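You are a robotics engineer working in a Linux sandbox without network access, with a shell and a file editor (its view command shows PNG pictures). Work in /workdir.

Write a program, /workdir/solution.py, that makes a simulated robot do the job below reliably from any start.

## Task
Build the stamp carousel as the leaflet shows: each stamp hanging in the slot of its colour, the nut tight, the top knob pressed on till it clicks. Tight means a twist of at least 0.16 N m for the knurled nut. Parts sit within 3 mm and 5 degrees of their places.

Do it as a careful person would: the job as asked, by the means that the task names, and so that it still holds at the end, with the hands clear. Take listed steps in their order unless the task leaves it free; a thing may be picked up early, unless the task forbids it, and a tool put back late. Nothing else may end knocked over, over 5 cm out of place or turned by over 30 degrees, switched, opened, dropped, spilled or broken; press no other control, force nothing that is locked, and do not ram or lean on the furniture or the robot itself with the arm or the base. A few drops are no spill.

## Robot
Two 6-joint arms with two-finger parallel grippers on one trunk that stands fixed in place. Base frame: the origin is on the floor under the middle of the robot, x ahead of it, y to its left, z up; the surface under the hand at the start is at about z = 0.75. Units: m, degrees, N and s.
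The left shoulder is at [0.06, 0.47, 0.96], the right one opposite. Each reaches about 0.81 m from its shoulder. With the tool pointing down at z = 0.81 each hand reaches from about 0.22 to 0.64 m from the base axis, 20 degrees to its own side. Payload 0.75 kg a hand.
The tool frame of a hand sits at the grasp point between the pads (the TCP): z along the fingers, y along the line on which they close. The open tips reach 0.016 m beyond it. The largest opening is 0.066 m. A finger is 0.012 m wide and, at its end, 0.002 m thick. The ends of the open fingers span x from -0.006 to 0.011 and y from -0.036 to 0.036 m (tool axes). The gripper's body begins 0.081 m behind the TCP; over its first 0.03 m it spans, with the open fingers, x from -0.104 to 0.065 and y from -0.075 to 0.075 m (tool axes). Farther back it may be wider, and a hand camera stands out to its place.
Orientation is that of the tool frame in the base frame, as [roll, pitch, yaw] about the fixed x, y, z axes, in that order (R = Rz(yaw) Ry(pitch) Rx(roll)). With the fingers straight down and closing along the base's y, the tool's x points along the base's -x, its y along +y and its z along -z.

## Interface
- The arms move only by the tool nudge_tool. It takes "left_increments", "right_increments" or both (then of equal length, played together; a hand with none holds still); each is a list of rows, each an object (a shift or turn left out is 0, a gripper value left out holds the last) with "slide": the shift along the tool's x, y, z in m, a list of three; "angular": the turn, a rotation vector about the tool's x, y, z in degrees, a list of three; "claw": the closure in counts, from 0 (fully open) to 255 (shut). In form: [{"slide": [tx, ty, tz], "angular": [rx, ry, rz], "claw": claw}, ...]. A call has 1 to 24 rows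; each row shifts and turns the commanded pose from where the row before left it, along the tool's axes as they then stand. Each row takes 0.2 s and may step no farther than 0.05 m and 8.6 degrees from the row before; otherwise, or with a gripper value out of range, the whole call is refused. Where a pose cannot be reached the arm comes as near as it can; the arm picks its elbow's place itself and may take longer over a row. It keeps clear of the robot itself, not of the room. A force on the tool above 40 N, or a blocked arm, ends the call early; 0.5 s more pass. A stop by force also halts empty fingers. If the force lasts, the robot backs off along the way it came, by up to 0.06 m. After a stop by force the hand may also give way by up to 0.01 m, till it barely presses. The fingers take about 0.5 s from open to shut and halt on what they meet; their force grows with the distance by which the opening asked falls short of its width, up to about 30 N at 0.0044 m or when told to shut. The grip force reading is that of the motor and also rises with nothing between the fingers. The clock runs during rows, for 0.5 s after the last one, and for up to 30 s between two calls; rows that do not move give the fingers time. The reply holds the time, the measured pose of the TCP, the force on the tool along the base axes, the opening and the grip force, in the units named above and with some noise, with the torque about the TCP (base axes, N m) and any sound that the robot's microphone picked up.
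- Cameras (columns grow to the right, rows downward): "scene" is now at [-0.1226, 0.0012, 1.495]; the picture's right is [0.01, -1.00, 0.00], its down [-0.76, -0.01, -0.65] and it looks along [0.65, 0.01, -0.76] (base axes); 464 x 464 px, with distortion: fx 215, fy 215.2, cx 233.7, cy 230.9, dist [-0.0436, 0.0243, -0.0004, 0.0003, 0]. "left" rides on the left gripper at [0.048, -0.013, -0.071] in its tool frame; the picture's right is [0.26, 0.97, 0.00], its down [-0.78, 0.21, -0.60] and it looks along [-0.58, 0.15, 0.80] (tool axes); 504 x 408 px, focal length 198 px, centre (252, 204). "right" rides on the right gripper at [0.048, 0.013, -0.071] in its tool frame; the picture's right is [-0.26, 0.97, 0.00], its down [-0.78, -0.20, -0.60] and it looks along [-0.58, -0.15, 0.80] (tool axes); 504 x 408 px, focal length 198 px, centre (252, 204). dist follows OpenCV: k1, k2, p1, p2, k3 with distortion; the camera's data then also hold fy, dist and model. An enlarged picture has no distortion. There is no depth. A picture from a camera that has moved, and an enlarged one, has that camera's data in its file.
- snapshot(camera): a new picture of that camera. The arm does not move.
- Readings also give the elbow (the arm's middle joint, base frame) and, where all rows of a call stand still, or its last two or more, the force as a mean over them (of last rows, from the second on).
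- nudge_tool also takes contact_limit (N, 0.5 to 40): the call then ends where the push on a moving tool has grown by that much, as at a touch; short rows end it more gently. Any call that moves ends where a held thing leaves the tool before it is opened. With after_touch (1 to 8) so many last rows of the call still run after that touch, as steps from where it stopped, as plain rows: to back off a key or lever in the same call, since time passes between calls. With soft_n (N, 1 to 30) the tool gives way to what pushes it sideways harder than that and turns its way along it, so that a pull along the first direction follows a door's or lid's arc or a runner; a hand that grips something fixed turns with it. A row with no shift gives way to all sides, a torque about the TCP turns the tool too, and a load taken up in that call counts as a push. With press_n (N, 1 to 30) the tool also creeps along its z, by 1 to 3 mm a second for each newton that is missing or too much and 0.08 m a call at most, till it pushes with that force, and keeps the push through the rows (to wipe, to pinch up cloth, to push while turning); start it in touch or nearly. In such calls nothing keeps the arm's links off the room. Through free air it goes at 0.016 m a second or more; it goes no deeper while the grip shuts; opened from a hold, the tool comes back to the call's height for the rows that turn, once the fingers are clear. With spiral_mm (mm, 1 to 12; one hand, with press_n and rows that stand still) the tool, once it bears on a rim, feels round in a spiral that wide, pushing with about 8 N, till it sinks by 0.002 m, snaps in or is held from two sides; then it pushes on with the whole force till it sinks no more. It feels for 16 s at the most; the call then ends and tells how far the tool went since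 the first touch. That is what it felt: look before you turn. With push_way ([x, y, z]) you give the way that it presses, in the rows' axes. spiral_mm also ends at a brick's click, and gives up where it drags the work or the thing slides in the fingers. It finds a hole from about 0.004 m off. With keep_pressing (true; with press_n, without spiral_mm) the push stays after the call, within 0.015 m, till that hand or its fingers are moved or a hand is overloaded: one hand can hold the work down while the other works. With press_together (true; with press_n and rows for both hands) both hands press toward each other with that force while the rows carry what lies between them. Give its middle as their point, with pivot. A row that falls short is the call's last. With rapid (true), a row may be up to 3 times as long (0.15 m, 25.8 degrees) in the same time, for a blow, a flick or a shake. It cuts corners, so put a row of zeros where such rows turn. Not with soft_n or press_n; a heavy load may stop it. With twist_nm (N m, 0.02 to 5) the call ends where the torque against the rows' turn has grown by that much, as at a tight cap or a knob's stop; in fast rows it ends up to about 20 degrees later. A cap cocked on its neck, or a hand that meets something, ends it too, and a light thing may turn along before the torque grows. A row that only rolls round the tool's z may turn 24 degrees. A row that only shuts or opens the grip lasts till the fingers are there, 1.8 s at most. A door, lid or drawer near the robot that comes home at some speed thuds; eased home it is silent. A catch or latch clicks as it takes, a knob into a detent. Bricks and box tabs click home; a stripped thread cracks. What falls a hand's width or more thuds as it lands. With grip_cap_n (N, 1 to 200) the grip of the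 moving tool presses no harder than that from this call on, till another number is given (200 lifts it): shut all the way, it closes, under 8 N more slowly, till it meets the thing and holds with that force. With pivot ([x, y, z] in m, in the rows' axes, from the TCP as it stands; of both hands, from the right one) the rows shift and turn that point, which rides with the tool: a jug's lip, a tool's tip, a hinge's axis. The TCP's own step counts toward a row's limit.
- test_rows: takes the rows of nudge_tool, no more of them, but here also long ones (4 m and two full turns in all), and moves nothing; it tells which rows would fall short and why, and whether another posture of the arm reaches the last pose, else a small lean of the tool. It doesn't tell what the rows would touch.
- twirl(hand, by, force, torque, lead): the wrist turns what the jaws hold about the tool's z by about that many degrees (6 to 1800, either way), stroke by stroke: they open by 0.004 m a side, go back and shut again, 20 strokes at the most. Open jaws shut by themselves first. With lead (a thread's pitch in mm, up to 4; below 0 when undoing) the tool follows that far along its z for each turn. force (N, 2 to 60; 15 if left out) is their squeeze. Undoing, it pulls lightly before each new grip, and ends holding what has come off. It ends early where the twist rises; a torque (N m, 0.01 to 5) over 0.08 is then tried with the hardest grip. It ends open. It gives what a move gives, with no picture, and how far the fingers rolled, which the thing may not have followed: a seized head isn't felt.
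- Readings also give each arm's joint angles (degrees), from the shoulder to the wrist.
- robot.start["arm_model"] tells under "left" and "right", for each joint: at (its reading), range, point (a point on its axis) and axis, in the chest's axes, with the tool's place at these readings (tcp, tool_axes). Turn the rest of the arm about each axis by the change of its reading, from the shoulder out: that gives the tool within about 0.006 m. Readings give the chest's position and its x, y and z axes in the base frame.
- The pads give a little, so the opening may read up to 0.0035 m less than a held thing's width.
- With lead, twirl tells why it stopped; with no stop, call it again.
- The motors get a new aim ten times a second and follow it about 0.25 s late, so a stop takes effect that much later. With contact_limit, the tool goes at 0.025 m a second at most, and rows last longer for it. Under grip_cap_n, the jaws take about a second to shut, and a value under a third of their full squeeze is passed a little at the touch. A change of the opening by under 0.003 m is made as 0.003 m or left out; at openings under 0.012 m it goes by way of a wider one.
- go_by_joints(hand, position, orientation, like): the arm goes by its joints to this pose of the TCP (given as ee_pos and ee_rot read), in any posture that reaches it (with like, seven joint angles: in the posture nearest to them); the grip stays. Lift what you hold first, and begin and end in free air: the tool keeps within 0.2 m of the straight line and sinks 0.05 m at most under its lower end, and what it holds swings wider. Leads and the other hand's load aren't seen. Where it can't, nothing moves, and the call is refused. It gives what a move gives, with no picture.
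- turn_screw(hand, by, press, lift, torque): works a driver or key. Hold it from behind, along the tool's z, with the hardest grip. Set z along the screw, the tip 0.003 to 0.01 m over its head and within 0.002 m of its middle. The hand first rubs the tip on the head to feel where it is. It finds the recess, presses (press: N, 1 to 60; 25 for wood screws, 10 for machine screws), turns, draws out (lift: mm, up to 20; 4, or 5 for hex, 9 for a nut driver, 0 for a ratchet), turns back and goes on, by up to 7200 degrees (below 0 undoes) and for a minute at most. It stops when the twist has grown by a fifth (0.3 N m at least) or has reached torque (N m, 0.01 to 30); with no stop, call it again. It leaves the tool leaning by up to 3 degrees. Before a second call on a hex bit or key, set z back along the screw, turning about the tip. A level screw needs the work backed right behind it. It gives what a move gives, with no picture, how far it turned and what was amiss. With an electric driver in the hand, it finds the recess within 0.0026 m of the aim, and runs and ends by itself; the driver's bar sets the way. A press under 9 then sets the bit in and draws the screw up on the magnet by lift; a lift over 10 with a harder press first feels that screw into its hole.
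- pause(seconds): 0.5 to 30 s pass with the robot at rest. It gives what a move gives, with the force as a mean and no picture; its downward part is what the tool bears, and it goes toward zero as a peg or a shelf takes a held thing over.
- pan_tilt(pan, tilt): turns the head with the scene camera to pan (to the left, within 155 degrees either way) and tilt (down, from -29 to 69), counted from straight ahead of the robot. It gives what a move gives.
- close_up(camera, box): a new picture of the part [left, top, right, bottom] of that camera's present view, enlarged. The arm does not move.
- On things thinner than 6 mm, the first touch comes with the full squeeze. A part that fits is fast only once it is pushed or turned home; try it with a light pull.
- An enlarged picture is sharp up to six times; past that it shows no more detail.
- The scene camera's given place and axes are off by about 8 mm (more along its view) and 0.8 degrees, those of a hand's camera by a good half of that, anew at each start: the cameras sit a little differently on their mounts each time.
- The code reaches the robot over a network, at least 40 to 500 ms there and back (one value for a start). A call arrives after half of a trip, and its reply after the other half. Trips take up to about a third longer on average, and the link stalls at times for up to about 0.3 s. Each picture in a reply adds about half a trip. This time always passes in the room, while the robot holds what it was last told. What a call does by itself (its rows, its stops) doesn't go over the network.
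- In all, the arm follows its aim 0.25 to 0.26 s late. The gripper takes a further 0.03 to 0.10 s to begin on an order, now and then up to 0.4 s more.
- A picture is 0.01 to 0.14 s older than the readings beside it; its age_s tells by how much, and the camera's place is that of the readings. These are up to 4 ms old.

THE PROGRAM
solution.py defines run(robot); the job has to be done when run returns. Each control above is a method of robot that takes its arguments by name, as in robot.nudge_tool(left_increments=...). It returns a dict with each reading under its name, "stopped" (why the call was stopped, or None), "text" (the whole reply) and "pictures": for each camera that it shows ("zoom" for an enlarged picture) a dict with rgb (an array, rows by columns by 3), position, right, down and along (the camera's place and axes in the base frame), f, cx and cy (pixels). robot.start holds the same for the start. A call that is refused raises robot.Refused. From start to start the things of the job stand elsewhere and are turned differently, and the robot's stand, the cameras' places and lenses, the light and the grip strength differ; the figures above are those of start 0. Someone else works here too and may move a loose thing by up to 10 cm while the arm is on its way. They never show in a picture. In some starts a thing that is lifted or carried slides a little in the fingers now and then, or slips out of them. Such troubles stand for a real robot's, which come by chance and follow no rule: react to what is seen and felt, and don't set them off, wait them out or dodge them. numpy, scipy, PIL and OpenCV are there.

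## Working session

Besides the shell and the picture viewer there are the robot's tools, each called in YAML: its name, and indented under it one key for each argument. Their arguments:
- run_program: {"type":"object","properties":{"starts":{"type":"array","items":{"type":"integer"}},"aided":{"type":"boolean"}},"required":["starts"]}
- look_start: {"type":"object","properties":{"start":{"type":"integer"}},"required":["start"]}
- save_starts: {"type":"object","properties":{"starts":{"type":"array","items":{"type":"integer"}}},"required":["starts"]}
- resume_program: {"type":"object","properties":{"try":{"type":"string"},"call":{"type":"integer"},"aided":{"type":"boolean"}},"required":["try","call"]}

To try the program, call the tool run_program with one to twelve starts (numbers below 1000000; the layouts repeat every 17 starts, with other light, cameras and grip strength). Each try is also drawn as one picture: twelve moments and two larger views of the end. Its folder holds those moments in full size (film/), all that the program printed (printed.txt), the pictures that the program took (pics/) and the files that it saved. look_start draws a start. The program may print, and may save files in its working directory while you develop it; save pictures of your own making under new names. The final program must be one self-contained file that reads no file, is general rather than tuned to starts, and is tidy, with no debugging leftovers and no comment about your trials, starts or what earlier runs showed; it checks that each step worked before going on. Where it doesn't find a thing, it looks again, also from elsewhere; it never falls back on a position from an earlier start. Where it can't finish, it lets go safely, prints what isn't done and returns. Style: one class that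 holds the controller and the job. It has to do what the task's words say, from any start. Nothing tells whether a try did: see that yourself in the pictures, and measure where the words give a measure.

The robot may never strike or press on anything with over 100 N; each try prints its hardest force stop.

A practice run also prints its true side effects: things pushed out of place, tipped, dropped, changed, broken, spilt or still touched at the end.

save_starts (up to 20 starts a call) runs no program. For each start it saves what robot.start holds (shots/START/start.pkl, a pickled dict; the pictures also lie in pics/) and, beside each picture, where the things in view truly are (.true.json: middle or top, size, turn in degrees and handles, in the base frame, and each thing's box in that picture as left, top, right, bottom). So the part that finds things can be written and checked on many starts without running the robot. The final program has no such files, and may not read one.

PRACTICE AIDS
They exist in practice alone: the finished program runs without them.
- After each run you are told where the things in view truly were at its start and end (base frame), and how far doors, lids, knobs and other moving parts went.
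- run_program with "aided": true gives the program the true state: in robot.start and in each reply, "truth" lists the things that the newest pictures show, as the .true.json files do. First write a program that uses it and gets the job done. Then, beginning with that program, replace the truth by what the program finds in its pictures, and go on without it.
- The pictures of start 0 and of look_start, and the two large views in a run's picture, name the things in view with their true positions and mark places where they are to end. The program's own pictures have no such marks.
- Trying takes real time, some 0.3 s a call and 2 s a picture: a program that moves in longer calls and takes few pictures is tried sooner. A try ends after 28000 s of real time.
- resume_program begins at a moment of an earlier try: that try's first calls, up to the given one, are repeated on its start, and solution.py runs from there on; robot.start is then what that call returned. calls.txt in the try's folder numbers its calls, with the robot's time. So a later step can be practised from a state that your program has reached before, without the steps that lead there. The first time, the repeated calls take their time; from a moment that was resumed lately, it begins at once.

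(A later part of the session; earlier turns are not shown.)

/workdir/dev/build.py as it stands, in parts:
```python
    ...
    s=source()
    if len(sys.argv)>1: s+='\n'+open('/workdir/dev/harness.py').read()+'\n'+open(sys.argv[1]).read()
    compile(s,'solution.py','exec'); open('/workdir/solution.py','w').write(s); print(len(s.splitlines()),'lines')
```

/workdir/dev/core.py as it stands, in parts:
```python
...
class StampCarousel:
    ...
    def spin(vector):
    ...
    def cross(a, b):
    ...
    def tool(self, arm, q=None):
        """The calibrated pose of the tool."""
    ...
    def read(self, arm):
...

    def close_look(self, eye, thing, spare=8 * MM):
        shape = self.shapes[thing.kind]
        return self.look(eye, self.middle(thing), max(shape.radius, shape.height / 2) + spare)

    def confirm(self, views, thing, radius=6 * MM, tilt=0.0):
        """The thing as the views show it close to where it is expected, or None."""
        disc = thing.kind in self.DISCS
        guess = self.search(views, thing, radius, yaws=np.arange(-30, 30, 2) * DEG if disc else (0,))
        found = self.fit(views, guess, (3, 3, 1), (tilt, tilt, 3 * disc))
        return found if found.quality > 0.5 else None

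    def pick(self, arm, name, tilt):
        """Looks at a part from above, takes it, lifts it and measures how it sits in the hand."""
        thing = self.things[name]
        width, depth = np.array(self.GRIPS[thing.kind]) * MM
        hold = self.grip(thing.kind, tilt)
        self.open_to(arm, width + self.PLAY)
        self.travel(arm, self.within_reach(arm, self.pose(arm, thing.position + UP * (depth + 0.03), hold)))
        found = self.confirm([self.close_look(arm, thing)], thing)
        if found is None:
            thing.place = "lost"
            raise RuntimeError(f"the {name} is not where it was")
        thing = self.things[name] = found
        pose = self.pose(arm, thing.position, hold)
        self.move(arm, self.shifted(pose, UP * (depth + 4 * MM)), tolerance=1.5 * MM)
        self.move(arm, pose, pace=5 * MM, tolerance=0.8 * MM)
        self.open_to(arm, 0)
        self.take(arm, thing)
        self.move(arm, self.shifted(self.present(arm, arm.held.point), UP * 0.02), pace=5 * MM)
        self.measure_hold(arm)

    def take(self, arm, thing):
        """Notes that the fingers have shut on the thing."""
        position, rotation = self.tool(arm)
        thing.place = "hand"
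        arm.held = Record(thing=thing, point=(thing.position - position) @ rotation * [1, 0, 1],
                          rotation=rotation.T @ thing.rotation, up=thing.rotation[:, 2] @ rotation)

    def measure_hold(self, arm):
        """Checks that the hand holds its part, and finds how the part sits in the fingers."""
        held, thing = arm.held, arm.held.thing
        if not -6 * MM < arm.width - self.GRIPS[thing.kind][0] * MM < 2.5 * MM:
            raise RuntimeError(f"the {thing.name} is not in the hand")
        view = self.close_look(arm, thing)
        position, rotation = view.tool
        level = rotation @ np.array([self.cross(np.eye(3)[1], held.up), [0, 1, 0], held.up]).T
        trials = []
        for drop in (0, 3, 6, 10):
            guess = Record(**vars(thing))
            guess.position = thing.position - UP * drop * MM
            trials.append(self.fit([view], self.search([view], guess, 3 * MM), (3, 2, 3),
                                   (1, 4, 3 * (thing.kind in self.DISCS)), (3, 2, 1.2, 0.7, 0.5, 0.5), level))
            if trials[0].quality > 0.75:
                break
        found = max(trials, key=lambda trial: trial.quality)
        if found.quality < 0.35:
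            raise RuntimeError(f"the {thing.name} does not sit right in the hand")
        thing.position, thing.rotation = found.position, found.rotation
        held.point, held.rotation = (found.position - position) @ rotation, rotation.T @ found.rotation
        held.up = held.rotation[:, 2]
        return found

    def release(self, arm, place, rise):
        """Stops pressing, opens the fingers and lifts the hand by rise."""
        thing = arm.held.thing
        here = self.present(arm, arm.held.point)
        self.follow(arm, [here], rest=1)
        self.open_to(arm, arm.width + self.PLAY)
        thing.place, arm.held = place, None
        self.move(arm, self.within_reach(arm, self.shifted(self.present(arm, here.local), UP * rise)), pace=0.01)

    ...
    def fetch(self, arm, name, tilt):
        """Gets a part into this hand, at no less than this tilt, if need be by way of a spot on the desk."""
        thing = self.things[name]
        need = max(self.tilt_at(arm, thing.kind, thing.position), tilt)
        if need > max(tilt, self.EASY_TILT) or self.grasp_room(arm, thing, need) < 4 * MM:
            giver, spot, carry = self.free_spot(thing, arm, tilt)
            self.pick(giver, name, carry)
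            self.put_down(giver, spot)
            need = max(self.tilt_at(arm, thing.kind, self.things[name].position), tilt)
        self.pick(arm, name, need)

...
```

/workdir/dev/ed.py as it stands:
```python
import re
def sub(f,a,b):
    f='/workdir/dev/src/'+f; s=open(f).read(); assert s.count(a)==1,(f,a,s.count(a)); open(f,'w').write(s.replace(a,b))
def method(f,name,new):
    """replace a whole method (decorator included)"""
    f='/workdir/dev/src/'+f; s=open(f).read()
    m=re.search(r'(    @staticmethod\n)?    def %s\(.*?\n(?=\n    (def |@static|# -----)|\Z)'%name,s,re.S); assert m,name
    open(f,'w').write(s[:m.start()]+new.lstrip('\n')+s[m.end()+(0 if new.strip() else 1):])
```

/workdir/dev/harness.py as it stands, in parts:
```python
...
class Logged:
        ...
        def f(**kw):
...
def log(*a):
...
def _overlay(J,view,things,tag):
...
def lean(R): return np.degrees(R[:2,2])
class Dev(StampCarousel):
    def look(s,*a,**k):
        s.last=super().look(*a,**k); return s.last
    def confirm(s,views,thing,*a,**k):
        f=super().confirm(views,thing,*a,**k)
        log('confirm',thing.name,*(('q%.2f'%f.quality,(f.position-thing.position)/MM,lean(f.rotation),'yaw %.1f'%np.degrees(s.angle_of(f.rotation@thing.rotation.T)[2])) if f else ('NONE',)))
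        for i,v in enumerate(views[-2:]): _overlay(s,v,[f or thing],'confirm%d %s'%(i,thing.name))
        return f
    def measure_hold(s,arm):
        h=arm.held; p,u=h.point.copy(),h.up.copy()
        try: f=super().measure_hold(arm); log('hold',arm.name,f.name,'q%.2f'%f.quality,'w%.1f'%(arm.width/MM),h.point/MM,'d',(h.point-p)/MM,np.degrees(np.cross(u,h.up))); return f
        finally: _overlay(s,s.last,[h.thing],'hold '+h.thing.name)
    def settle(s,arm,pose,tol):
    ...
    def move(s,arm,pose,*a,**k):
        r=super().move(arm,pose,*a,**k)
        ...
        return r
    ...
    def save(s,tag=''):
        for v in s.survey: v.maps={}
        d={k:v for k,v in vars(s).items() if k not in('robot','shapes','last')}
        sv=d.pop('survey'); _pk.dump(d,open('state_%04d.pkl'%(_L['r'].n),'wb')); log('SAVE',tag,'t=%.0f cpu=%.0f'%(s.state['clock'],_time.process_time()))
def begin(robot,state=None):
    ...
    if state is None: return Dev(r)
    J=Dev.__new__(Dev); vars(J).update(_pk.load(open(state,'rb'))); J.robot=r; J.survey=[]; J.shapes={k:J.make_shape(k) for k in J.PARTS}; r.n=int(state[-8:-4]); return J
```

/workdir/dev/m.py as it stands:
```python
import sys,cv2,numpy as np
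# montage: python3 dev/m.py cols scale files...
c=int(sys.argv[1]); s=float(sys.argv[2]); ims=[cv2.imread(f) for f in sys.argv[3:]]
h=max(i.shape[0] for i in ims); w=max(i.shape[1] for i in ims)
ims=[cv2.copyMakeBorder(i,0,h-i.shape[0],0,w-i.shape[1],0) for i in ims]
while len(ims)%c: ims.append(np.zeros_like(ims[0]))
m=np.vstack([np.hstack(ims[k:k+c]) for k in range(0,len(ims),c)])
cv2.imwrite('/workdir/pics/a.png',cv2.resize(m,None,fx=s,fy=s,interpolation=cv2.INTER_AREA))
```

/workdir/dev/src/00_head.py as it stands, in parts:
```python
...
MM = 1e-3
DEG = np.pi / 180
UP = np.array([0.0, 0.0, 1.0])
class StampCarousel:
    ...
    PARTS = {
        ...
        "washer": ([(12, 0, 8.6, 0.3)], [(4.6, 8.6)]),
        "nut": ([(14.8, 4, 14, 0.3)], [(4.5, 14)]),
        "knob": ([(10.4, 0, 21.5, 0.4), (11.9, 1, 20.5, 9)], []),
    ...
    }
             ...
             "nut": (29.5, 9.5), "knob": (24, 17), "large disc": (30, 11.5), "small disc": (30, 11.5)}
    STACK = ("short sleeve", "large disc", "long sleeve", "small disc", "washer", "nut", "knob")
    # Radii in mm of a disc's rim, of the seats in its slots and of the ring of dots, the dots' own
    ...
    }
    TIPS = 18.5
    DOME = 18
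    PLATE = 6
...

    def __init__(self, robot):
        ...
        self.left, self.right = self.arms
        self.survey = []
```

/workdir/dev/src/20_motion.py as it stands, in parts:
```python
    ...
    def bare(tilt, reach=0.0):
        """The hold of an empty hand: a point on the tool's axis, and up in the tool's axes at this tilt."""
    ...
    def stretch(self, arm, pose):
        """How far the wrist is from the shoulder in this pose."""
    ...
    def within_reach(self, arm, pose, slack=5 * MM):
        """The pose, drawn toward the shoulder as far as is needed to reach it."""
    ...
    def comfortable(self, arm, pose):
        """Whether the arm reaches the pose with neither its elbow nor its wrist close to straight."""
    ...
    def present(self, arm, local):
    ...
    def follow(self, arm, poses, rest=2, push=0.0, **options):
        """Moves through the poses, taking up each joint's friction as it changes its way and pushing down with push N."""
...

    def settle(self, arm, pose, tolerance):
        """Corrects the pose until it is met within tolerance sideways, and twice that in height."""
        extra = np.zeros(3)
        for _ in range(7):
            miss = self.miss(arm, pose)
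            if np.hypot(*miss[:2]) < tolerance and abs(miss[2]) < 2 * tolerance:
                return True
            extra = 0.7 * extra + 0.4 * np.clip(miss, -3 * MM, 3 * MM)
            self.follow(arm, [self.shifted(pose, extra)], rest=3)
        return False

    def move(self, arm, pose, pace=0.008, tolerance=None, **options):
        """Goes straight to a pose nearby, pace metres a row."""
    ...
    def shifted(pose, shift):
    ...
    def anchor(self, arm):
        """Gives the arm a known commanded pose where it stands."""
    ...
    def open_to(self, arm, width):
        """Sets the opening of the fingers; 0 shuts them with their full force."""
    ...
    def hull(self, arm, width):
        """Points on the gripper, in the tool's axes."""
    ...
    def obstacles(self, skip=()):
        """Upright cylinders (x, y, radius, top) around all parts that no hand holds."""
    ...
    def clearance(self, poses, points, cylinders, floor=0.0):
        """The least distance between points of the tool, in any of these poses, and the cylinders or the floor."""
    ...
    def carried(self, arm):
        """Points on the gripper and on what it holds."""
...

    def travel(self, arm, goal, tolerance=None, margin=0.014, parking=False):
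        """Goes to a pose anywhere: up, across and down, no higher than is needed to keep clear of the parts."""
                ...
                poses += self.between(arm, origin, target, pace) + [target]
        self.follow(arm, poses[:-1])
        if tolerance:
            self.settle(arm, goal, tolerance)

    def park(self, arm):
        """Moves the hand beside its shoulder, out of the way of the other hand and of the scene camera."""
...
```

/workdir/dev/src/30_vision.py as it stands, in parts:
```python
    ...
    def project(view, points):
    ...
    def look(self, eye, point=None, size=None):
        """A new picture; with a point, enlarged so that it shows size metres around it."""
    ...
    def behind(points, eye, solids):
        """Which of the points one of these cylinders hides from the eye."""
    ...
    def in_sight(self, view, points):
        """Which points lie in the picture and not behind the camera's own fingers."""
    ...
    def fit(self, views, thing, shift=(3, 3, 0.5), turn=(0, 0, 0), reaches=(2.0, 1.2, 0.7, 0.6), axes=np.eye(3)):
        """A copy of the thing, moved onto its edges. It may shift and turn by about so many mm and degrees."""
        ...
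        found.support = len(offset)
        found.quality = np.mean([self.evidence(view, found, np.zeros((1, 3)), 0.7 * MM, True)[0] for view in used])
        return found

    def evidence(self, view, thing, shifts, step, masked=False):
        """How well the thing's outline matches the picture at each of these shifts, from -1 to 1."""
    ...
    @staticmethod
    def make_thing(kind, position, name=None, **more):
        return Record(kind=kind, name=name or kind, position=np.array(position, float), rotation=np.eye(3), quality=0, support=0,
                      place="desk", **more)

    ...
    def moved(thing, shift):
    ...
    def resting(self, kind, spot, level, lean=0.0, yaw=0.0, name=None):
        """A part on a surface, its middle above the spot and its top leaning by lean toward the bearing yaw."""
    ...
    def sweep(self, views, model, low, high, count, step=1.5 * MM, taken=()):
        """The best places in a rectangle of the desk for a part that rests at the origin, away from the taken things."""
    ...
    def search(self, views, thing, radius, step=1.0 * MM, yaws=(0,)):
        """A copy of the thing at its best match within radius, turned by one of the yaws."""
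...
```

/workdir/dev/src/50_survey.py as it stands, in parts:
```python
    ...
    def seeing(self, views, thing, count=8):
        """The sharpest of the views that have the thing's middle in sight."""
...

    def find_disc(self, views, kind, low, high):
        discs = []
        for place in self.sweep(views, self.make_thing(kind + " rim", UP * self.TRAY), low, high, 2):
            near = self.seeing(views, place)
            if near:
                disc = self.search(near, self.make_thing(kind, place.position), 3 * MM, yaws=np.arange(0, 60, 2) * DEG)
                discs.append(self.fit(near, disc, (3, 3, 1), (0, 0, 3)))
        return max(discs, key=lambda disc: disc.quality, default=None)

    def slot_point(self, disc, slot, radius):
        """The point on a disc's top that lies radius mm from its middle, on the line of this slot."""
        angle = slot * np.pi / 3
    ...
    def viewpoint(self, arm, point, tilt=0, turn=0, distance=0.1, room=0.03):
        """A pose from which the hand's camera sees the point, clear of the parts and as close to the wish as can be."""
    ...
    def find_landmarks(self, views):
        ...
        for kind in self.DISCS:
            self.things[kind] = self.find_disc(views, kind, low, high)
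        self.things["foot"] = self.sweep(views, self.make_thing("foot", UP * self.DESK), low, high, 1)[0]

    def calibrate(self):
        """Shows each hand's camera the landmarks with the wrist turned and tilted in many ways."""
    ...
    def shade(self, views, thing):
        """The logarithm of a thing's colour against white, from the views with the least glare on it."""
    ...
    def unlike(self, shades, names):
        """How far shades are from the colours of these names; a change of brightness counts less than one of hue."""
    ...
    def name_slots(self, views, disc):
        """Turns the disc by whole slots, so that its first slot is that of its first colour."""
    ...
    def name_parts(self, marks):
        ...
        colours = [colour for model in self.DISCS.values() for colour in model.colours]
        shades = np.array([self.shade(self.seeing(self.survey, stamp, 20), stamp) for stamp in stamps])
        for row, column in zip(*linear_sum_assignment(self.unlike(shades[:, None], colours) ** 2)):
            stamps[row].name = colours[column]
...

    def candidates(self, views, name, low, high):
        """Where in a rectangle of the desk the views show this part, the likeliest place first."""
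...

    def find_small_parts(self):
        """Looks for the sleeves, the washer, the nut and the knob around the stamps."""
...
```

resume_program:
  try: "018_start33"
  call: 327
  aided: false

```text
start 33: the program ran to its end; ended at 960 s after 123 calls; force stops 0; side effects: none; picture: runs/021_start33/film.png
truly, at the start (base frame, m): carousel foot middle [0.418, 0.103, 0.839], turned 128.0 degrees; short sleeve middle [0.47, -0.123, 0.768], turned 30.0 degrees; large slotted disc middle [0.386, 0.449, 0.764], turned -88.0 degrees; knob stamp middle [0.355, -0.213, 0.781], turned -90.0 degrees; knob stamp middle [0.297, -0.045, 0.781], turned -53.0 degrees; knob stamp middle [0.395, -0.149, 0.781], turned -91.0 degrees; knob stamp middle [0.237, -0.003, 0.776], turned -112.0 degrees; knob stamp middle [0.297, -0.213, 0.781], turned 58.0 degrees; knob stamp middle [0.413, -0.045, 0.781], turned 95.0 degrees; long sleeve middle [0.32, -0.263, 0.78], turned 146.0 degrees; small slotted disc middle [0.392, 0.282, 0.764], turned -88.0 degrees; knob stamp middle [0.297, -0.157, 0.781], turned -90.0 degrees; knob stamp middle [0.413, -0.101, 0.781], turned -53.0 degrees; knob stamp middle [0.355, -0.045, 0.781], turned -16.0 degrees; knob stamp middle [0.413, -0.213, 0.781], turned 21.0 degrees; knob stamp middle [0.357, -0.314, 0.781], turned -82.0 degrees
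truly, at the end (base frame, m): carousel foot middle [0.417, 0.105, 0.839], turned 110.0 degrees; large slotted disc middle [0.417, 0.105, 0.814], turned -146.0 degrees; knob stamp middle [0.355, -0.211, 0.781], turned -91.0 degrees; knob stamp middle [0.298, -0.043, 0.781], turned -53.0 degrees; knob stamp middle [0.395, -0.148, 0.781], turned -92.0 degrees; knob stamp middle [0.237, -0.003, 0.776], turned -112.0 degrees; knob stamp middle [0.297, -0.211, 0.781], turned 57.0 degrees; knob stamp middle [0.414, -0.044, 0.781], turned 95.0 degrees; small slotted disc middle [0.417, 0.105, 0.884], turned -121.0 degrees; knob stamp middle [0.297, -0.155, 0.781], turned -91.0 degrees; knob stamp middle [0.413, -0.1, 0.781], turned -53.0 degrees; knob stamp middle [0.356, -0.043, 0.781], turned -16.0 degrees; knob stamp middle [0.413, -0.212, 0.781], turned 21.0 degrees; knob stamp middle [0.355, -0.312, 0.781], turned -87.0 degrees; knob stamp middle [0.297, -0.099, 0.781], turned 95.0 degrees; thrust collar middle [0.417, 0.105, 0.898], turned -149.0 degrees
```

```bash
cd /workdir; cat runs/021_start33/log.txt | cut -c1-130 | grep -v back | awk '/step/{printf "%s:%s/%s ", $3,$5,$7; next}{print}' | head -70; D=runs/021_start33/dbg; python3 dev/m.py 3 0.8 $(ls $D/* | tail -3)
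```

```text
328   move [416.2 104.7 938. ] [ 0.6 -0.5  3.1] F [-1.7  0.7 -8.6]
330 hold left nut q0.63 w28.3 [ 1.1  0.1 19.6] d [ 1.   0.1 -1.7] [-0.   0.4  0. ]
338   settle [ 0.5  0.3 -0. ] -> [ 0.9 -0.5  1.9] 7
339 down [ -0.6  -0.5 -16.5] lean [0.1 0.8] roll -50.0 w 28.3 F [ 16.4 -16.2   2.8] T -0.07 
340 hold left nut q0.68 w28.3 [ 1.2  0.1 19.4] d [ 0.1 -0.  -0.2] [-0.1  0.3 -0. ]
340 nut [ -0.5  -0.3 -17. ]
343 NUT [ -0.2   0.4 -16.2] 0.68701726
345 turn [ -0.1   0.7 -17.6] lean [0.4 0.5] roll -74.8 w 28.1 F [ 16.  -15.6   2.1] T -0.06 
349 turn [ -0.5  -0.2 -18.2] lean [0.5 0.4] roll -74.7 w 28.1 F [ 16.2 -17.6   2.2] T -0.06 
353 turn [ -0.1   0.2 -18.7] lean [0.8 0.3] roll -74.8 w 28.1 F [ 12.4 -13.1  -0.5] T -0.09 
356 NUT [  0.1   0.6 -18.1] 0.7212098
358 turn [ -0.2   0.8 -18.6] lean [0.6 0.2] roll -74.7 w 28.1 F [ 12.5 -12.8   0.4] T -0.08 
362 turn [ -0.    0.2 -19.5] lean [0.5 0.6] roll -74.8 w 28.1 F [ 13.5 -14.4   0. ] T -0.11 
366 turn [ -0.1   0.  -20.3] lean [0.6 0.4] roll -74.8 w 28.1 F [ 15.9 -17.    0.9] T -0.07 
369 NUT [  0.2   0.6 -19.7] 0.71231973
371 turn [ -0.1  -0.  -20.4] lean [0.6 0.5] roll -74.6 w 28.1 F [ 15.3 -16.3   2.2] T -0.09 
375 turn [  0.1   0.3 -21. ] lean [0.5 0.4] roll -74.7 w 28.1 F [ 17.3 -18.2   0. ] T -0.09 
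379 turn [  0.    0.4 -22.3] lean [0.6 0.5] roll -74.7 w 28.1 F [ 13.1 -13.5   1.1] T -0.10 
382 NUT [  0.3   0.6 -21.5] 0.6766404
384 turn [  0.1   0.  -22.3] lean [0.5 0.4] roll -74.6 w 28.1 F [ 16.1 -16.5   2. ] T -0.06 
387 NUT [  0.3   0.5 -21.7] 0.7222358
389 turn [ -1.4  -0.4 -23.4] lean [0.7 0.4] roll -74.6 w 28.1 F [  9.2 -10.2  -0.7] T -0.02 
392 NUT [ -0.4   0.6 -22.6] 0.705741
394 turn [ -1.9  -0.7 -23.7] lean [0.7 0.3] roll -74.6 w 28.1 F [ 12.5 -15.4  -0.2] T -0.00 
397 NUT [ -0.8   0.8 -23. ] 0.7152244
65:63.6/-0.07 55:53.7/-0.09 45:44.1/-0.07 35:33.9/-0.10 25:24.1/-0.08 15:14.4/-0.04 5:4.5/-0.10 -5:-5.3/-0.03 -15:-15.5/-0.06 -25:-25.1/-0.05 -35:-34.9/-0.07 -45:-45.0/-0.07 -55:-55.0/-0.06 -65:-64.9/-0.06 -75:-75.2/-0.06 416 NUT [ -1.4   1.3 -23.6] 0.70868516
65:63.7/-0.09 55:53.5/-0.08 45:43.9/-0.06 35:34.1/-0.11 25:24.5/-0.07 15:14.3/-0.08 5:4.6/-0.07 -5:-5.4/-0.10 -15:-15.3/-0.04 -25:-25.1/-0.08 -35:-35.1/-0.09 -45:-45.0/-0.09 -55:-54.5/-0.08 -65:-64.7/-0.11 -75:-74.9/-0.07 435 NUT [ -1.2   1.3 -23.9] 0.6761681
65:63.6/-0.12 55:53.8/-0.09 45:44.3/-0.16 35:34.9/-0.27 25:25.2/-0.33 15:15.5/-0.41 5:5.4/-0.31 443 tight
443 end [ -0.3   2.1 -25.2] lean [-0.2  0.3] roll 5.4 w 28.3 F [-8.7  8.8  0.4] T -0.31 
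446   move [415.7 106.5 953.1] [ 0.1 -0.2  2.4] F [-0.9  0.1 -7.8]
450 SAVE end t=960 cpu=2
```

View /workdir/pics/a.png

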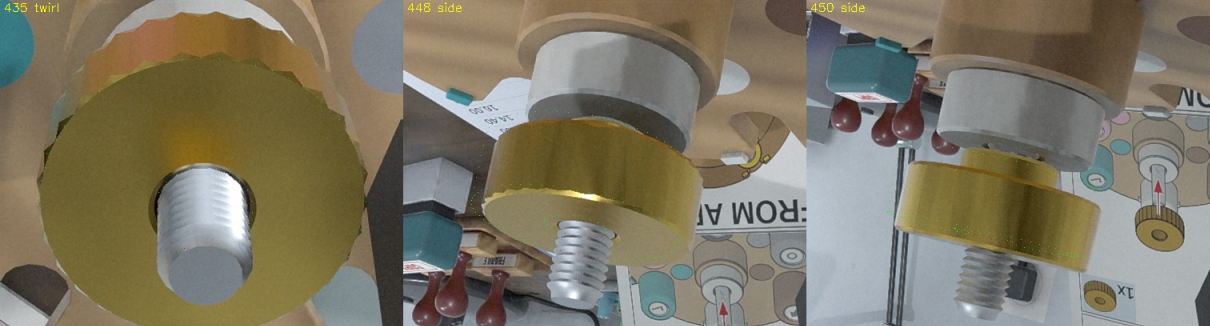

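```bash
cd /workdir; cat > /tmp/p.py <<'E'
import sys; sys.path.insert(0,'/workdir/dev')
from ed import *
H='00_head.py'; M='20_motion.py'; V='30_vision.py'; S='50_survey.py'
sub(H,'"nut": ([(14.8, 4, 14, 0.3)], [(4.5, 14)]),','"nut": ([(14.8, 4, 14, 0.3), (7, 0, 4, 0.3)], [(4.5, 14), (4.3, 0)]),')
sub(H,'    STACK = (','''    # Leans in degrees at which a part that is not upright comes to rest.
    FALLEN = {"stamp": (94, 180), "short sleeve": (90,), "long sleeve": (90,), "nut": (180,), "knob": (180, 90)}
    STACK = (''')
sub(H,'    TIPS = 18.5\n','    PITCH = 1.25\n    TIGHT = 0.27\n    TIPS = 18.5\n')
sub(H,'        self.survey = []\n','        self.survey = []\n        self.failed_grasps = []\n')
method(M,'settle','''
    def settle(self, arm, pose, tolerance):
        """Corrects the pose until it is met within the tolerance, in mm sideways and in height."""
        extra = np.zeros(3)
        for _ in range(6):
            miss = self.miss(arm, pose)
            if np.hypot(*miss[:2]) < tolerance[0] * MM and abs(miss[2]) < tolerance[1] * MM:
                return
            extra = 0.7 * extra + 0.4 * np.clip(miss, -3 * MM, 3 * MM)
            self.follow(arm, [self.shifted(pose, extra)], rest=3)
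''')
sub(M,'def travel(self, arm, goal, tolerance=None, margin','def travel(self, arm, goal, margin')
sub(M,'''        self.follow(arm, poses[:-1])
        if tolerance:
            self.settle(arm, goal, tolerance)
''','''        self.follow(arm, poses[:-1])
''')
sub(S,'''        shades = np.array([self.shade(self.seeing(self.survey, stamp, 20), stamp) for stamp in stamps])
''','''        shades = np.array([self.shade([view for view in self.seeing(self.survey, stamp, 30)
                                       if self.match(view, stamp) > 0.3], stamp) for stamp in stamps])
''')
sub(V,'''np.mean([self.evidence(view, found, np.zeros((1, 3)), 0.7 * MM, True)[0] for view in used])
        return found
''','''np.mean([self.match(view, found) for view in used])
        return found

    def match(self, view, thing):
        return self.evidence(view, thing, np.zeros((1, 3)), 0.7 * MM, True)[0]
''')
method(S,'candidates','''
    def kind_of(self, name):
        return name if name in self.PARTS else "stamp"

    def stances(self, name, spot, level, leans, step):
        """The part resting at a spot with each of these leans, toward bearings that are step degrees apart."""
        return [self.resting(self.kind_of(name), spot, level, lean * DEG, yaw * DEG, name)
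                for lean in leans for yaw in (range(0, 360, step) if lean % 180 else [0])]

    def merit(self, views, thing):
        """How well the views agree with a fitted thing's outline and colour."""
        if thing.name not in self.COLOURS:
            return thing.quality
        return thing.quality - 0.3 * self.unlike(self.shade(views, thing), [thing.name])[0]

    def candidates(self, views, name, low, high, leans=(0,)):
        """Where in a rectangle of the desk the views show this part, the likeliest place first."""
        if name in self.DISCS:
            places = self.find_disc(views, name, low, high)
        else:
            others = [thing for thing in self.things.values() if thing.name != name and thing.place != "lost"]
            places = [place for level in (self.TRAY, self.DESK) for model in self.stances(name, (0, 0), level, leans, 12)
                      for place in self.sweep(views, model, low, high, 5, 2 * MM, others)]
            places = [self.fit(self.seeing(views, place), place, (2, 2, 0.3), [6 * any(leans)] * 3)
                      for place in sorted(places, key=lambda place: -place.score)[:14]]
        merits, ranked = [self.merit(self.seeing(views, place), place) for place in places], []
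        for index in np.argsort(merits)[::-1]:
            if merits[index] > 0.15 and all(np.linalg.norm(self.middle(places[index]) - self.middle(other)) > 0.015
                                            for other in ranked):
                ranked.append(places[index])
        return ranked
''')
method(S,'find_disc','''
    def find_disc(self, views, kind, low, high):
        """The likeliest places of a disc in a rectangle of the desk, the best first."""
        discs = []
        for place in self.sweep(views, self.make_thing(kind + " rim", UP * self.TRAY), low, high, 2):
            near = self.seeing(views, place)
            if near:
                disc = self.search(near, self.make_thing(kind, place.position), 3 * MM, yaws=np.arange(0, 60, 2) * DEG)
                discs.append(self.fit(near, disc, (3, 3, 2), (0, 0, 3)))
        return sorted(discs, key=lambda disc: -disc.quality)
''')
sub(S,'self.find_disc(views, kind, low, high)\n        self.things["foot"]','self.find_disc(views, kind, low, high)[0]\n        self.things["foot"]')
method(S,'find_small_parts','''
    def close_look(self, eye, thing, spare=8 * MM):
        shape = self.shapes[thing.kind]
        return self.look(eye, self.middle(thing), max(shape.radius, shape.height / 2) + spare)

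    def confirm(self, views, thing, radius=7 * MM, tilt=0.0):
        """The thing as the views show it close to where it is expected, or None."""
        disc = thing.kind in self.DISCS
        guess = self.search(views, thing, radius, yaws=np.arange(-30, 30, 2) * DEG if disc else (0,))
        found = self.fit(views, guess, (3, 3, 1), (tilt, tilt, 3 if disc else tilt))
        return found if found.quality > 0.45 else None

    def nearer(self, point):
        return min(self.arms, key=lambda arm: np.linalg.norm(point - arm.shoulder))

    def inspect(self, guess):
        """Looks at a place from two sides. Returns the part as it stands, leans or lies there, or None."""
        arm, views, middle = self.nearer(guess.position), [], self.middle(guess)
        self.open_to(arm, self.OPENING)
        for turn, tilt in ((40, 0), (-20, 15)):
            self.travel(arm, self.viewpoint(arm, middle, tilt, turn, 0.09))
            views.append(self.close_look(arm, guess, 0.016))
        if guess.kind in self.DISCS:
            found = self.confirm(views, guess, tilt=3)
            if found:
                self.name_slots(views, found)
            return found
        leans = (0, *self.FALLEN.get(guess.kind, ()), *[20, 160] * (guess.kind not in ("stamp", "long sleeve")))
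        trials = [guess] + self.stances(guess.name, middle[:2], (self.DESK + self.TRAY) / 2, leans, 30)
        trials = sorted((self.search(views, trial, 0.01, 1.5 * MM) for trial in trials), key=lambda trial: -trial.score)
        trials = [self.fit(views, trial, (3, 3, 3), (8, 8, 8), (3, 2, 1.2, 0.7, 0.6)) for trial in trials[:8]]
        found = max(trials, key=lambda trial: trial.quality + 0.04 * self.is_upright(trial))
        if self.is_upright(found):
            found.rotation = np.eye(3)
            found = self.fit(views, found, (2, 2, 2))
        found.place = "desk"
        return found if self.merit(views, found) > 0.4 else None

    @staticmethod
    def is_upright(thing):
        return thing.rotation[2, 2] > np.cos(8 * DEG)

    def scan(self, low, high):
        """Pictures of a rectangle of the desk, from the scene camera and then from the nearer hand."""
        for arm in self.arms:
            self.park(arm)
        counts = np.ceil((high - low) / 0.2).astype(int)
        spots = [np.r_[low + (np.array(cell) + 0.5) * (high - low) / counts, self.TRAY + 0.01] for cell in np.ndindex(*counts)]
        views = [self.look(self.head, spot, 0.11) for spot in spots]
        for spot in sorted(spots, key=lambda spot: spot[1]):
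            arm = self.nearer(spot)
            self.travel(arm, self.viewpoint(arm, spot, 0, 0, 0.16), margin=0.03)
            views.append(self.look(arm, spot, 0.11))
        return views

    def find(self, name):
        """Looks for a lost part where it last was, then around there, then all over the desk."""
        last, foot = self.things[name], self.things["foot"].position
        front, back = np.array([foot[0] - 0.26, -0.7]), np.array([foot[0] + 0.24, 0.7])
        found = self.inspect(last) if last.position[2] < self.ABOVE_PARTS - 0.02 else None
        for reach in (0.15, 0.4):
            if found:
                break
            low, high = np.maximum(last.position[:2] - reach, front), np.minimum(last.position[:2] + reach, back)
            views = self.scan(low, high)
            for leans in filter(None, [(0,), self.FALLEN.get(last.kind)]):
                if not found:
                    found = next(filter(None, map(self.inspect, self.candidates(views, name, low, high, leans)[:3])), None)
        if not found:
            raise RuntimeError(f"the {name} is nowhere to be seen")
        self.things[name] = found

    def find_small_parts(self):
        """Looks for the sleeves, the washer, the nut and the knob around the stamps."""
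        stamps = np.array([thing.position[:2] for thing in self.things.values() if thing.kind == "stamp"])
        views = [view for view in self.survey if view.eye is self.head]
        views += [view for view in self.survey if view.eye is self.right][::4]
        for name in ("long sleeve", "short sleeve", "washer", "nut", "knob"):
            places = self.candidates(views, name, stamps.min(axis=0) - [0.12, 0.24], stamps.max(axis=0) + 0.1)
            found = next(filter(None, map(self.inspect, places[:3])), None)
            self.things[name] = found or self.make_thing(name, np.r_[stamps.mean(axis=0), self.TRAY], place="lost")
''')
sub(V,'''    def make_thing(kind, position, name=None, **more):
        return Record(kind=kind, name=name or kind, position=np.array(position, float), rotation=np.eye(3), quality=0, support=0,
                      place="desk", **more)''','''    def make_thing(kind, position, name=None, place="desk", **more):
        return Record(kind=kind, name=name or kind, position=np.array(position, float), rotation=np.eye(3),
                      quality=0, support=0, place=place, **more)''')
E
python3 /tmp/p.py
cat > dev/src/60_handle.py <<'E'

    # ------------------------------------------------------------------ taking and setting down

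    def grip(self, kind, tilt):
        """The hold in which the part's axis is so many degrees off the tool's."""
        depth, up = self.GRIPS[kind][1] * MM, self.bare(tilt).up
        pad = np.array([2.5 * MM, 0, self.TIPS * MM - depth / 2])
        lowest = ((np.array([[-5, 0, self.TIPS], [9, 0, self.TIPS]]) * MM - pad) @ up).min()
        top = lowest + depth if abs(tilt) < 45 else depth / 2
        return Record(point=pad + up * (top - self.shapes[kind].height), up=up)

    def tilted(self, hold, tilt):
        """The hold's point with the tool at this tilt, however the part then leans."""
        return Record(point=hold.point, up=self.bare(tilt).up)

    def tilt_for(self, arm, kind, point, least=0):
        """The least tilt at which the arm can hold a part at this point."""
        for tilt in range(least, 60):
            if self.stretch(arm, self.pose(arm, point, self.grip(kind, tilt))) <= self.STRETCH:
                break
        return tilt

    def grasp_room(self, arm, thing, pose):
        """How far the open hand stays from the other parts, and all but its fingers from the trays' rims."""
        points = self.hull(arm, self.GRIPS[thing.kind][0] * MM + self.PLAY)
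        return min(self.clearance([pose, self.shifted(pose, UP * 0.04)], points, self.obstacles([thing.name])),
                   self.clearance([pose], points[points[:, 2] < -0.045], np.zeros((0, 4)), self.RIM - 8 * MM))

    def roughness(self, view, spots):
        """How much the picture changes from one of a grid of spots to the next; zero where they are out of sight."""
        image = cv2.remap(cv2.GaussianBlur(view.rgb.astype(np.float32), (0, 0), 1.2),
                          self.project(view, spots).astype(np.float32), None, cv2.INTER_LINEAR,
                          borderMode=cv2.BORDER_REPLICATE)
        image = np.log(cv2.GaussianBlur(image, (0, 0), 1) + 10)
        return np.linalg.norm([cv2.Sobel(image, cv2.CV_32F, k, 1 - k) / 8 for k in (0, 1)], axis=(0, 3))

    def best_turn(self, arm, thing, tilt, view=None):
        """The turn of the hand that gives its fingers the most room, and that room. The view shows rims and pegs."""
        hold, radius = self.grip(thing.kind, tilt), self.shapes[thing.kind].radius
        if view:
            grid = self.grid(radius + 0.02, MM)
            spots = thing.position + UP * 6 * MM + grid
            flat = spots.reshape(-1, 3)
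            hidden = ~self.in_sight(view, flat) | self.behind(flat - thing.position, view.position - thing.position,
                                                              self.shapes[thing.kind].bulk)
            rough = self.roughness(view, spots) * (cv2.dilate(hidden.reshape(spots.shape[:2]) * 1.0, np.ones((7, 7))) == 0)
        options = []
        for turn in (0, 30, -30, 60, -60, 85, -85):
            pose = self.pose(arm, thing.position, hold, turn)
            if turn == 0 or self.comfortable(arm, pose):
                room = self.grasp_room(arm, thing, pose)
                cost = abs(turn) / 90 + max(0.008 - room, 0) / MM + 5 * self.failed_grasps.count((thing.name, turn))
                if view:
                    along = np.abs(grid @ pose.rotation[:, 1]) - radius
                    under = (along > 0) & (along < 0.014) & (np.abs(grid @ self.cross(pose.rotation[:, 1], UP)) < 0.012)
                    cost += min(np.percentile(rough[under], 95) / 0.04, 4)
                options.append((cost, turn, room))
        return min(options)[1:]

    def lose(self, thing):
        thing.place = "lost"
        raise RuntimeError(f"the {thing.name} is not where it was")

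    def pick(self, arm, name, tilt, lift=0.02):
        """Looks at an upright part from above and takes it."""
        thing = self.things[name]
        width, depth = np.array(self.GRIPS[thing.kind]) * MM
        hold, low = self.grip(thing.kind, tilt), self.shapes[thing.kind].height - depth < 0.015 and name not in self.DISCS
        self.open_to(arm, width + self.PLAY)
        turn, seen_at = self.best_turn(arm, thing, tilt)[0], None
        while turn != seen_at:
            self.travel(arm, self.within_reach(arm, self.pose(arm, thing.position + UP * (depth + 0.03), hold, turn)))
            view = self.close_look(arm, thing, 0.02 if low else 8 * MM)
            thing = self.things[name] = self.confirm([view], thing) or self.lose(thing)
            first, seen_at = seen_at is None, turn
            if low and first:
                turn = self.best_turn(arm, thing, tilt, view)[0]
        if thing.kind == "stamp":
            self.check_colour(view, thing)
        self.failed_grasps.append((name, turn))
        self.grasp(arm, thing, self.pose(arm, thing.position, hold, turn), lift)
        self.failed_grasps.pop()

    def check_colour(self, view, stamp):
        """Makes sure that a stamp has the colour it was taken for; if not, it trades names with the one that has."""
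        names = [name for name, thing in self.things.items()
                 if thing is stamp or thing.kind == "stamp" and thing.place != "slot"]
        costs = dict(zip(names, self.unlike(self.shade([view], stamp), names)))
        name, true = stamp.name, min(costs, key=costs.get)
        if costs[name] > costs[true] + 0.35 and stamp.place != "slot":
            self.things[name], self.things[true] = self.things[true], stamp
            self.things[name].name, stamp.name = name, true
            raise RuntimeError(f"the stamp that was taken for {name} is {true}")

    def grips(self, arm, thing):
        return -6 * MM < arm.width - self.GRIPS[thing.kind][0] * MM < 2 * MM

    def grasp(self, arm, thing, pose, lift=0.02):
        """Lowers the open hand to the pose, shuts it on the thing, lifts it and measures how it sits."""
        width, depth = np.array(self.GRIPS[thing.kind]) * MM
        above = self.shifted(pose, UP * (depth + 4 * MM))
        self.move(arm, above, tolerance=(1.5, 3))
        self.move(arm, pose, pace=5 * MM)
        if self.miss(arm, pose)[2] > -5 * MM:
            self.settle(arm, pose, (0.9, 1.5))
        if self.miss(arm, pose)[2] > -3 * MM:
            self.open_to(arm, 0)
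        if not self.grips(arm, thing):
            self.open_to(arm, width + self.PLAY)
            self.move(arm, above)
            raise RuntimeError(f"the fingers do not get hold of the {thing.name}")
        position, rotation = self.tool(arm)
        thing.place = "hand"
        arm.held = Record(thing=thing, point=(thing.position - position) @ rotation * [1, 0, 1],
                          rotation=rotation.T @ thing.rotation, up=thing.rotation[:, 2] @ rotation)
        self.move(arm, self.shifted(self.present(arm, arm.held.point), UP * lift), pace=5 * MM)
        self.measure_hold(arm)

    def measure_hold(self, arm):
        """Checks that the hand holds its part, and finds how the part sits in the fingers."""
        held, thing = arm.held, arm.held.thing
        if not self.grips(arm, thing):
            raise RuntimeError(f"the {thing.name} is not in the hand")
        view = self.close_look(arm, thing)
        position, rotation = view.tool
        level = rotation @ np.array([self.cross(np.eye(3)[1], held.up), [0, 1, 0], held.up]).T
        trials = []
        for drop in (0, 3, 6, 10):
            guess = self.search([view], self.moved(thing, -UP * drop * MM), 3 * MM)
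            trials.append(self.fit([view], guess, (3, 2, 3), (1, 4, 3 * (thing.kind in self.DISCS)),
                                   (3, 2, 1.2, 0.7, 0.5, 0.5), level))
            if trials[0].quality > 0.75:
                break
        found = max(trials, key=lambda trial: trial.quality)
        if found.quality < 0.35:
            raise RuntimeError(f"the {thing.name} does not sit right in the hand")
        thing.position, thing.rotation = found.position, found.rotation
        held.point, held.rotation = (found.position - position) @ rotation, rotation.T @ found.rotation
        held.up = held.rotation[:, 2]
        return found

    def release(self, arm, place, rise):
        """Stops pressing, opens the fingers and lifts the hand by rise."""
        thing, local = arm.held.thing, arm.held.point
        self.follow(arm, [self.present(arm, local)], rest=1)
        thing.place, arm.held = place, None
        self.open_to(arm, self.GRIPS[thing.kind][0] * MM + self.PLAY)
        self.move(arm, self.within_reach(arm, self.shifted(self.present(arm, local), UP * rise)), pace=0.01)

    def put_down(self, arm, spot, tilt=None):
        """Sets the held part down on the desk or a tray: upright, or as it leans with the tool at this tilt."""
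        thing = arm.held.thing

        def lowered(height):
            pose = self.pose(arm, np.r_[spot, 0], arm.held if tilt is None else self.tilted(arm.held, tilt))
            return self.shifted(pose, UP * (height - ((self.carried(arm) - pose.local) @ pose.rotation[2]).min()))

        self.travel(arm, lowered(self.RIM + 0.005))
        self.measure_hold(arm)
        self.move(arm, lowered(self.DESK - 1.5 * MM), pace=4 * MM)
        self.release(arm, "desk" if tilt is None else "lost", self.GRIPS[thing.kind][1] * MM + 0.02)
        if tilt is None:
            thing.position[2] = min((self.DESK, self.TRAY), key=lambda z: abs(z - thing.position[2]))
            thing.rotation = self.upright(thing.rotation)

    def upright(self, rotation):
        return self.spin(UP * np.arctan2(rotation[1, 0], rotation[0, 0]))

    def free_spot(self, thing, side, uses):
        """A flat, empty spot in front of the foot, about side to the left, for the thing and for these arms and tilts."""
        for arm in self.arms:
            self.park(arm)
        foot, step, radius = self.things["foot"].position, 2 * MM, self.shapes[thing.kind].radius
        centre = np.array([foot[0] - 0.05, side, self.DESK + 2 * MM])
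        spots = centre + self.grid(0.19, step)
        size = 2 * int((radius + 0.014) / step) + 1
        rough = cv2.dilate(self.roughness(self.look(self.head, centre, 0.2), spots),
                           cv2.getStructuringElement(cv2.MORPH_ELLIPSE, (size, size)))
        spots, rough = spots[::6, ::6].reshape(-1, 3), rough[::6, ::6].ravel()
        others = self.obstacles([thing.name])
        gap = (np.hypot(spots[:, :1] - others[:, 0], spots[:, 1:2] - others[:, 1]) - others[:, 2]).min(axis=1) - radius
        cost = rough / 0.04 + 100 * ((gap < 0.015) | (np.abs(spots[:, 0] - foot[0] + 0.05) > 0.11))
        cost += 5 * (np.hypot(*(spots - foot)[:, :2].T) < 0.12 + radius)
        for arm, tilt in uses:
            reach = np.hypot(*(spots - arm.shoulder)[:, :2].T) - (0.57 if tilt >= 0 else 0.53 + 0.0036 * tilt)
            cost += np.maximum(reach, 0) / (0.05 if tilt >= 0 else 0.02)
        best = np.inf, None
        for index in np.argsort(cost)[:300]:
            if cost[index] > best[0] - 0.05:
                break
            total = cost[index]
            for arm, tilt in uses:
                tilt = self.tilt_for(arm, thing.kind, spots[index] + UP * 0.03, tilt) if tilt >= 0 else tilt
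                pose = self.pose(arm, spots[index], self.grip(thing.kind, tilt))
                total += max(0.012 - self.grasp_room(arm, thing, pose), 0) / MM + 20 * (self.stretch(arm, pose) > self.STRETCH)
            best = min(best, (total, index))
        return spots[best[1]]

    def stand_up(self, name):
        """Takes a part that leans or lies and sets it down upright, or else on its side and in line with the arm."""
        thing = self.things[name]
        arm, axis, width = self.nearer(thing.position), thing.rotation[:, 2], self.GRIPS[thing.kind][0] * MM + self.PLAY
        lean, points = np.degrees(np.arccos(np.clip(axis[2], -1, 1))), self.hull(arm, width)
        facing = np.angle(complex(*axis[:2]) / complex(*(thing.position - arm.shoulder)[:2]), deg=True) * (lean < 170)
        floor = self.DESK + (self.TRAY - self.DESK) * (self.resting(thing.kind, (0, 0), self.DESK, lean * DEG).position[2]
                                                       < thing.position[2] - 2.5 * MM)
        options = []
        for sign, turn in ((1, facing), (-1, facing - np.copysign(180, facing)), *[(-1, 0)] * int(lean >= 170)):
            for tilt in range(-35, 46, 5):
                skew = tilt + sign * lean
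                pose = self.pose(arm, thing.position, self.tilted(self.grip(thing.kind, skew), tilt), turn)
                pose.point[2] += max(1.5 * MM - self.clearance([pose], points, np.zeros((0, 4)), floor), 0)
                if pose.point[2] < thing.position[2] + 5 * MM and self.comfortable(arm, pose):
                    cost = abs(skew - 10) + abs(turn) / 10 + 15 * max(4 - self.grasp_room(arm, thing, pose) / MM, 0)
                    options.append((cost + 20 * self.failed_grasps.count((name, sign, tilt)), sign, tilt, skew, pose))
        if not options:
            raise RuntimeError(f"the {name} lies out of reach")
        _, sign, tilt, skew, pose = min(options, key=lambda option: option[0])
        steepest = 60 if self.shapes[thing.kind].height > 0.03 else 45
        ending = np.clip(skew, -35, steepest)
        lays = abs(skew - ending) > 16
        if lays:
            ending = np.clip(skew - np.copysign(90, skew), -35, 45)
        spot = self.free_spot(thing, 0.85 * arm.shoulder[1], [(arm, int(ending))] + [(arm, -35 if skew > 0 else 45)] * lays)
        self.open_to(arm, width)
        self.travel(arm, self.within_reach(arm, self.shifted(pose, UP * 0.045)))
        found = self.confirm([self.close_look(arm, thing)], thing, tilt=3) or self.lose(thing)
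        self.things[name] = found
        self.failed_grasps.append((name, sign, tilt))
        self.grasp(arm, found, self.shifted(pose, (self.middle(found) - self.middle(thing)) * [1, 1, 0]))
        self.failed_grasps.pop()
        self.put_down(arm, spot[:2], ending)

    def ready(self, name):
        """Makes sure that a loose part's place is known and that it stands upright."""
        for _ in range(5):
            if self.things[name].place == "lost":
                self.find(name)
            if self.is_upright(self.things[name]):
                return
            self.stand_up(name)
        raise RuntimeError(f"the {name} does not stay upright")

    def shift_aside(self, name, side, taker=None, tilt=0):
        """Moves a part to a free spot, where the taker can get it at this tilt."""
        self.ready(name)
        thing = self.things[name]
        giver = self.nearer(thing.position)
        carry = self.tilt_for(giver, thing.kind, thing.position + UP * 0.03)
        spot = self.free_spot(thing, side, [(giver, carry), (taker or giver, tilt)])
        self.pick(giver, name, self.tilt_for(giver, thing.kind, spot + UP * 0.03, carry))
        self.put_down(giver, spot[:2])

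    def fetch(self, arm, name, tilt):
        """Gets a part into this hand, at no less than this tilt, if need be by way of a spot on the desk."""
        self.ready(name)
        thing = self.things[name]
        need = self.tilt_for(arm, thing.kind, thing.position + UP * 0.03, tilt)
        if need > max(tilt, self.EASY_TILT) or self.best_turn(arm, thing, need)[1] < 3 * MM:
            same = self.nearer(thing.position) is arm
            self.shift_aside(name, thing.position[1] if same else min(self.things["foot"].position[1] / 2, 0.04), arm, tilt)
            need = self.tilt_for(arm, thing.kind, self.things[name].position + UP * 0.03, tilt)
        self.pick(arm, name, need)
E
cat > dev/e7.py <<'E'
def run(robot):
    J=begin(robot)
    for a in J.arms: J.anchor(a)
    J.calibrate(); _pk.dump(([a.errors for a in J.arms+[J.head]],J.things),open('cal.pkl','wb')); J.save('cal')
    J.find_small_parts()
    log({n:(t.place,t.position/MM,t.rotation[:,2].round(2),round(t.quality,2)) for n,t in J.things.items() if n in J.STACK}); J.save('small')
    stamps=np.array([t.position[:2] for t in J.things.values() if t.kind=='stamp'])
    J.scan(stamps.min(0)-[.06,.17],stamps.max(0)+[.08,.04])
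E
cat > /tmp/p.py <<'E'
s=open('/workdir/dev/harness.py').read()
s=s.replace("    def measure_hold(s,arm):","""    def inspect(s,g):
        n=len(s.seen); f=super().inspect(g); V=s.seen[n:]
        log('inspect',g.name,s.middle(g)/MM,*(('q%.2f m%.2f'%(f.quality,s.merit(V,f)),s.middle(f)/MM,f.position[2]/MM//.1/10,'axis',f.rotation[:,2]*100) if f else ('NONE',)))
        for i,v in enumerate(V): _overlay(s,v,[f or g],'inspect%d %s'%(i,g.name))
        return f
    def check_colour(s,view,t):
        names=[n for n,x in s.things.items() if x.kind=='stamp']; c=s.unlike(s.shade([view],t),names); o=np.argsort(c)
        log('colour',t.name,'%.2f'%c[names.index(t.name)],[(names[k],round(c[k],2)) for k in o[:2]].__repr__().replace('np.float64','')); return super().check_colour(view,t)
    def measure_hold(s,arm):""")
s=s.replace("s.last=super().look(*a,**k); return s.last","s.last=super().look(*a,**k); s.seen=s.seen[-20:] if len(s.seen)>60 and 0 else s.seen; s.seen.append(s.last); s.seen[:-4]=[None]*len(s.seen[:-4]); return s.last")
s=s.replace("class Dev(StampCarousel):\n","class Dev(StampCarousel):\n    seen=[]\n").replace("not in('robot','shapes','last')","not in('robot','shapes','last','seen')")
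s=s.replace("J.robot=r; J.survey=[]","J.robot=r; J.failed_grasps=[]; J.survey=[]")
open('/workdir/dev/harness.py','w').write(s)
E
python3 /tmp/p.py; python3 dev/build.py dev/e7.py
```

```text
1610 lines
```

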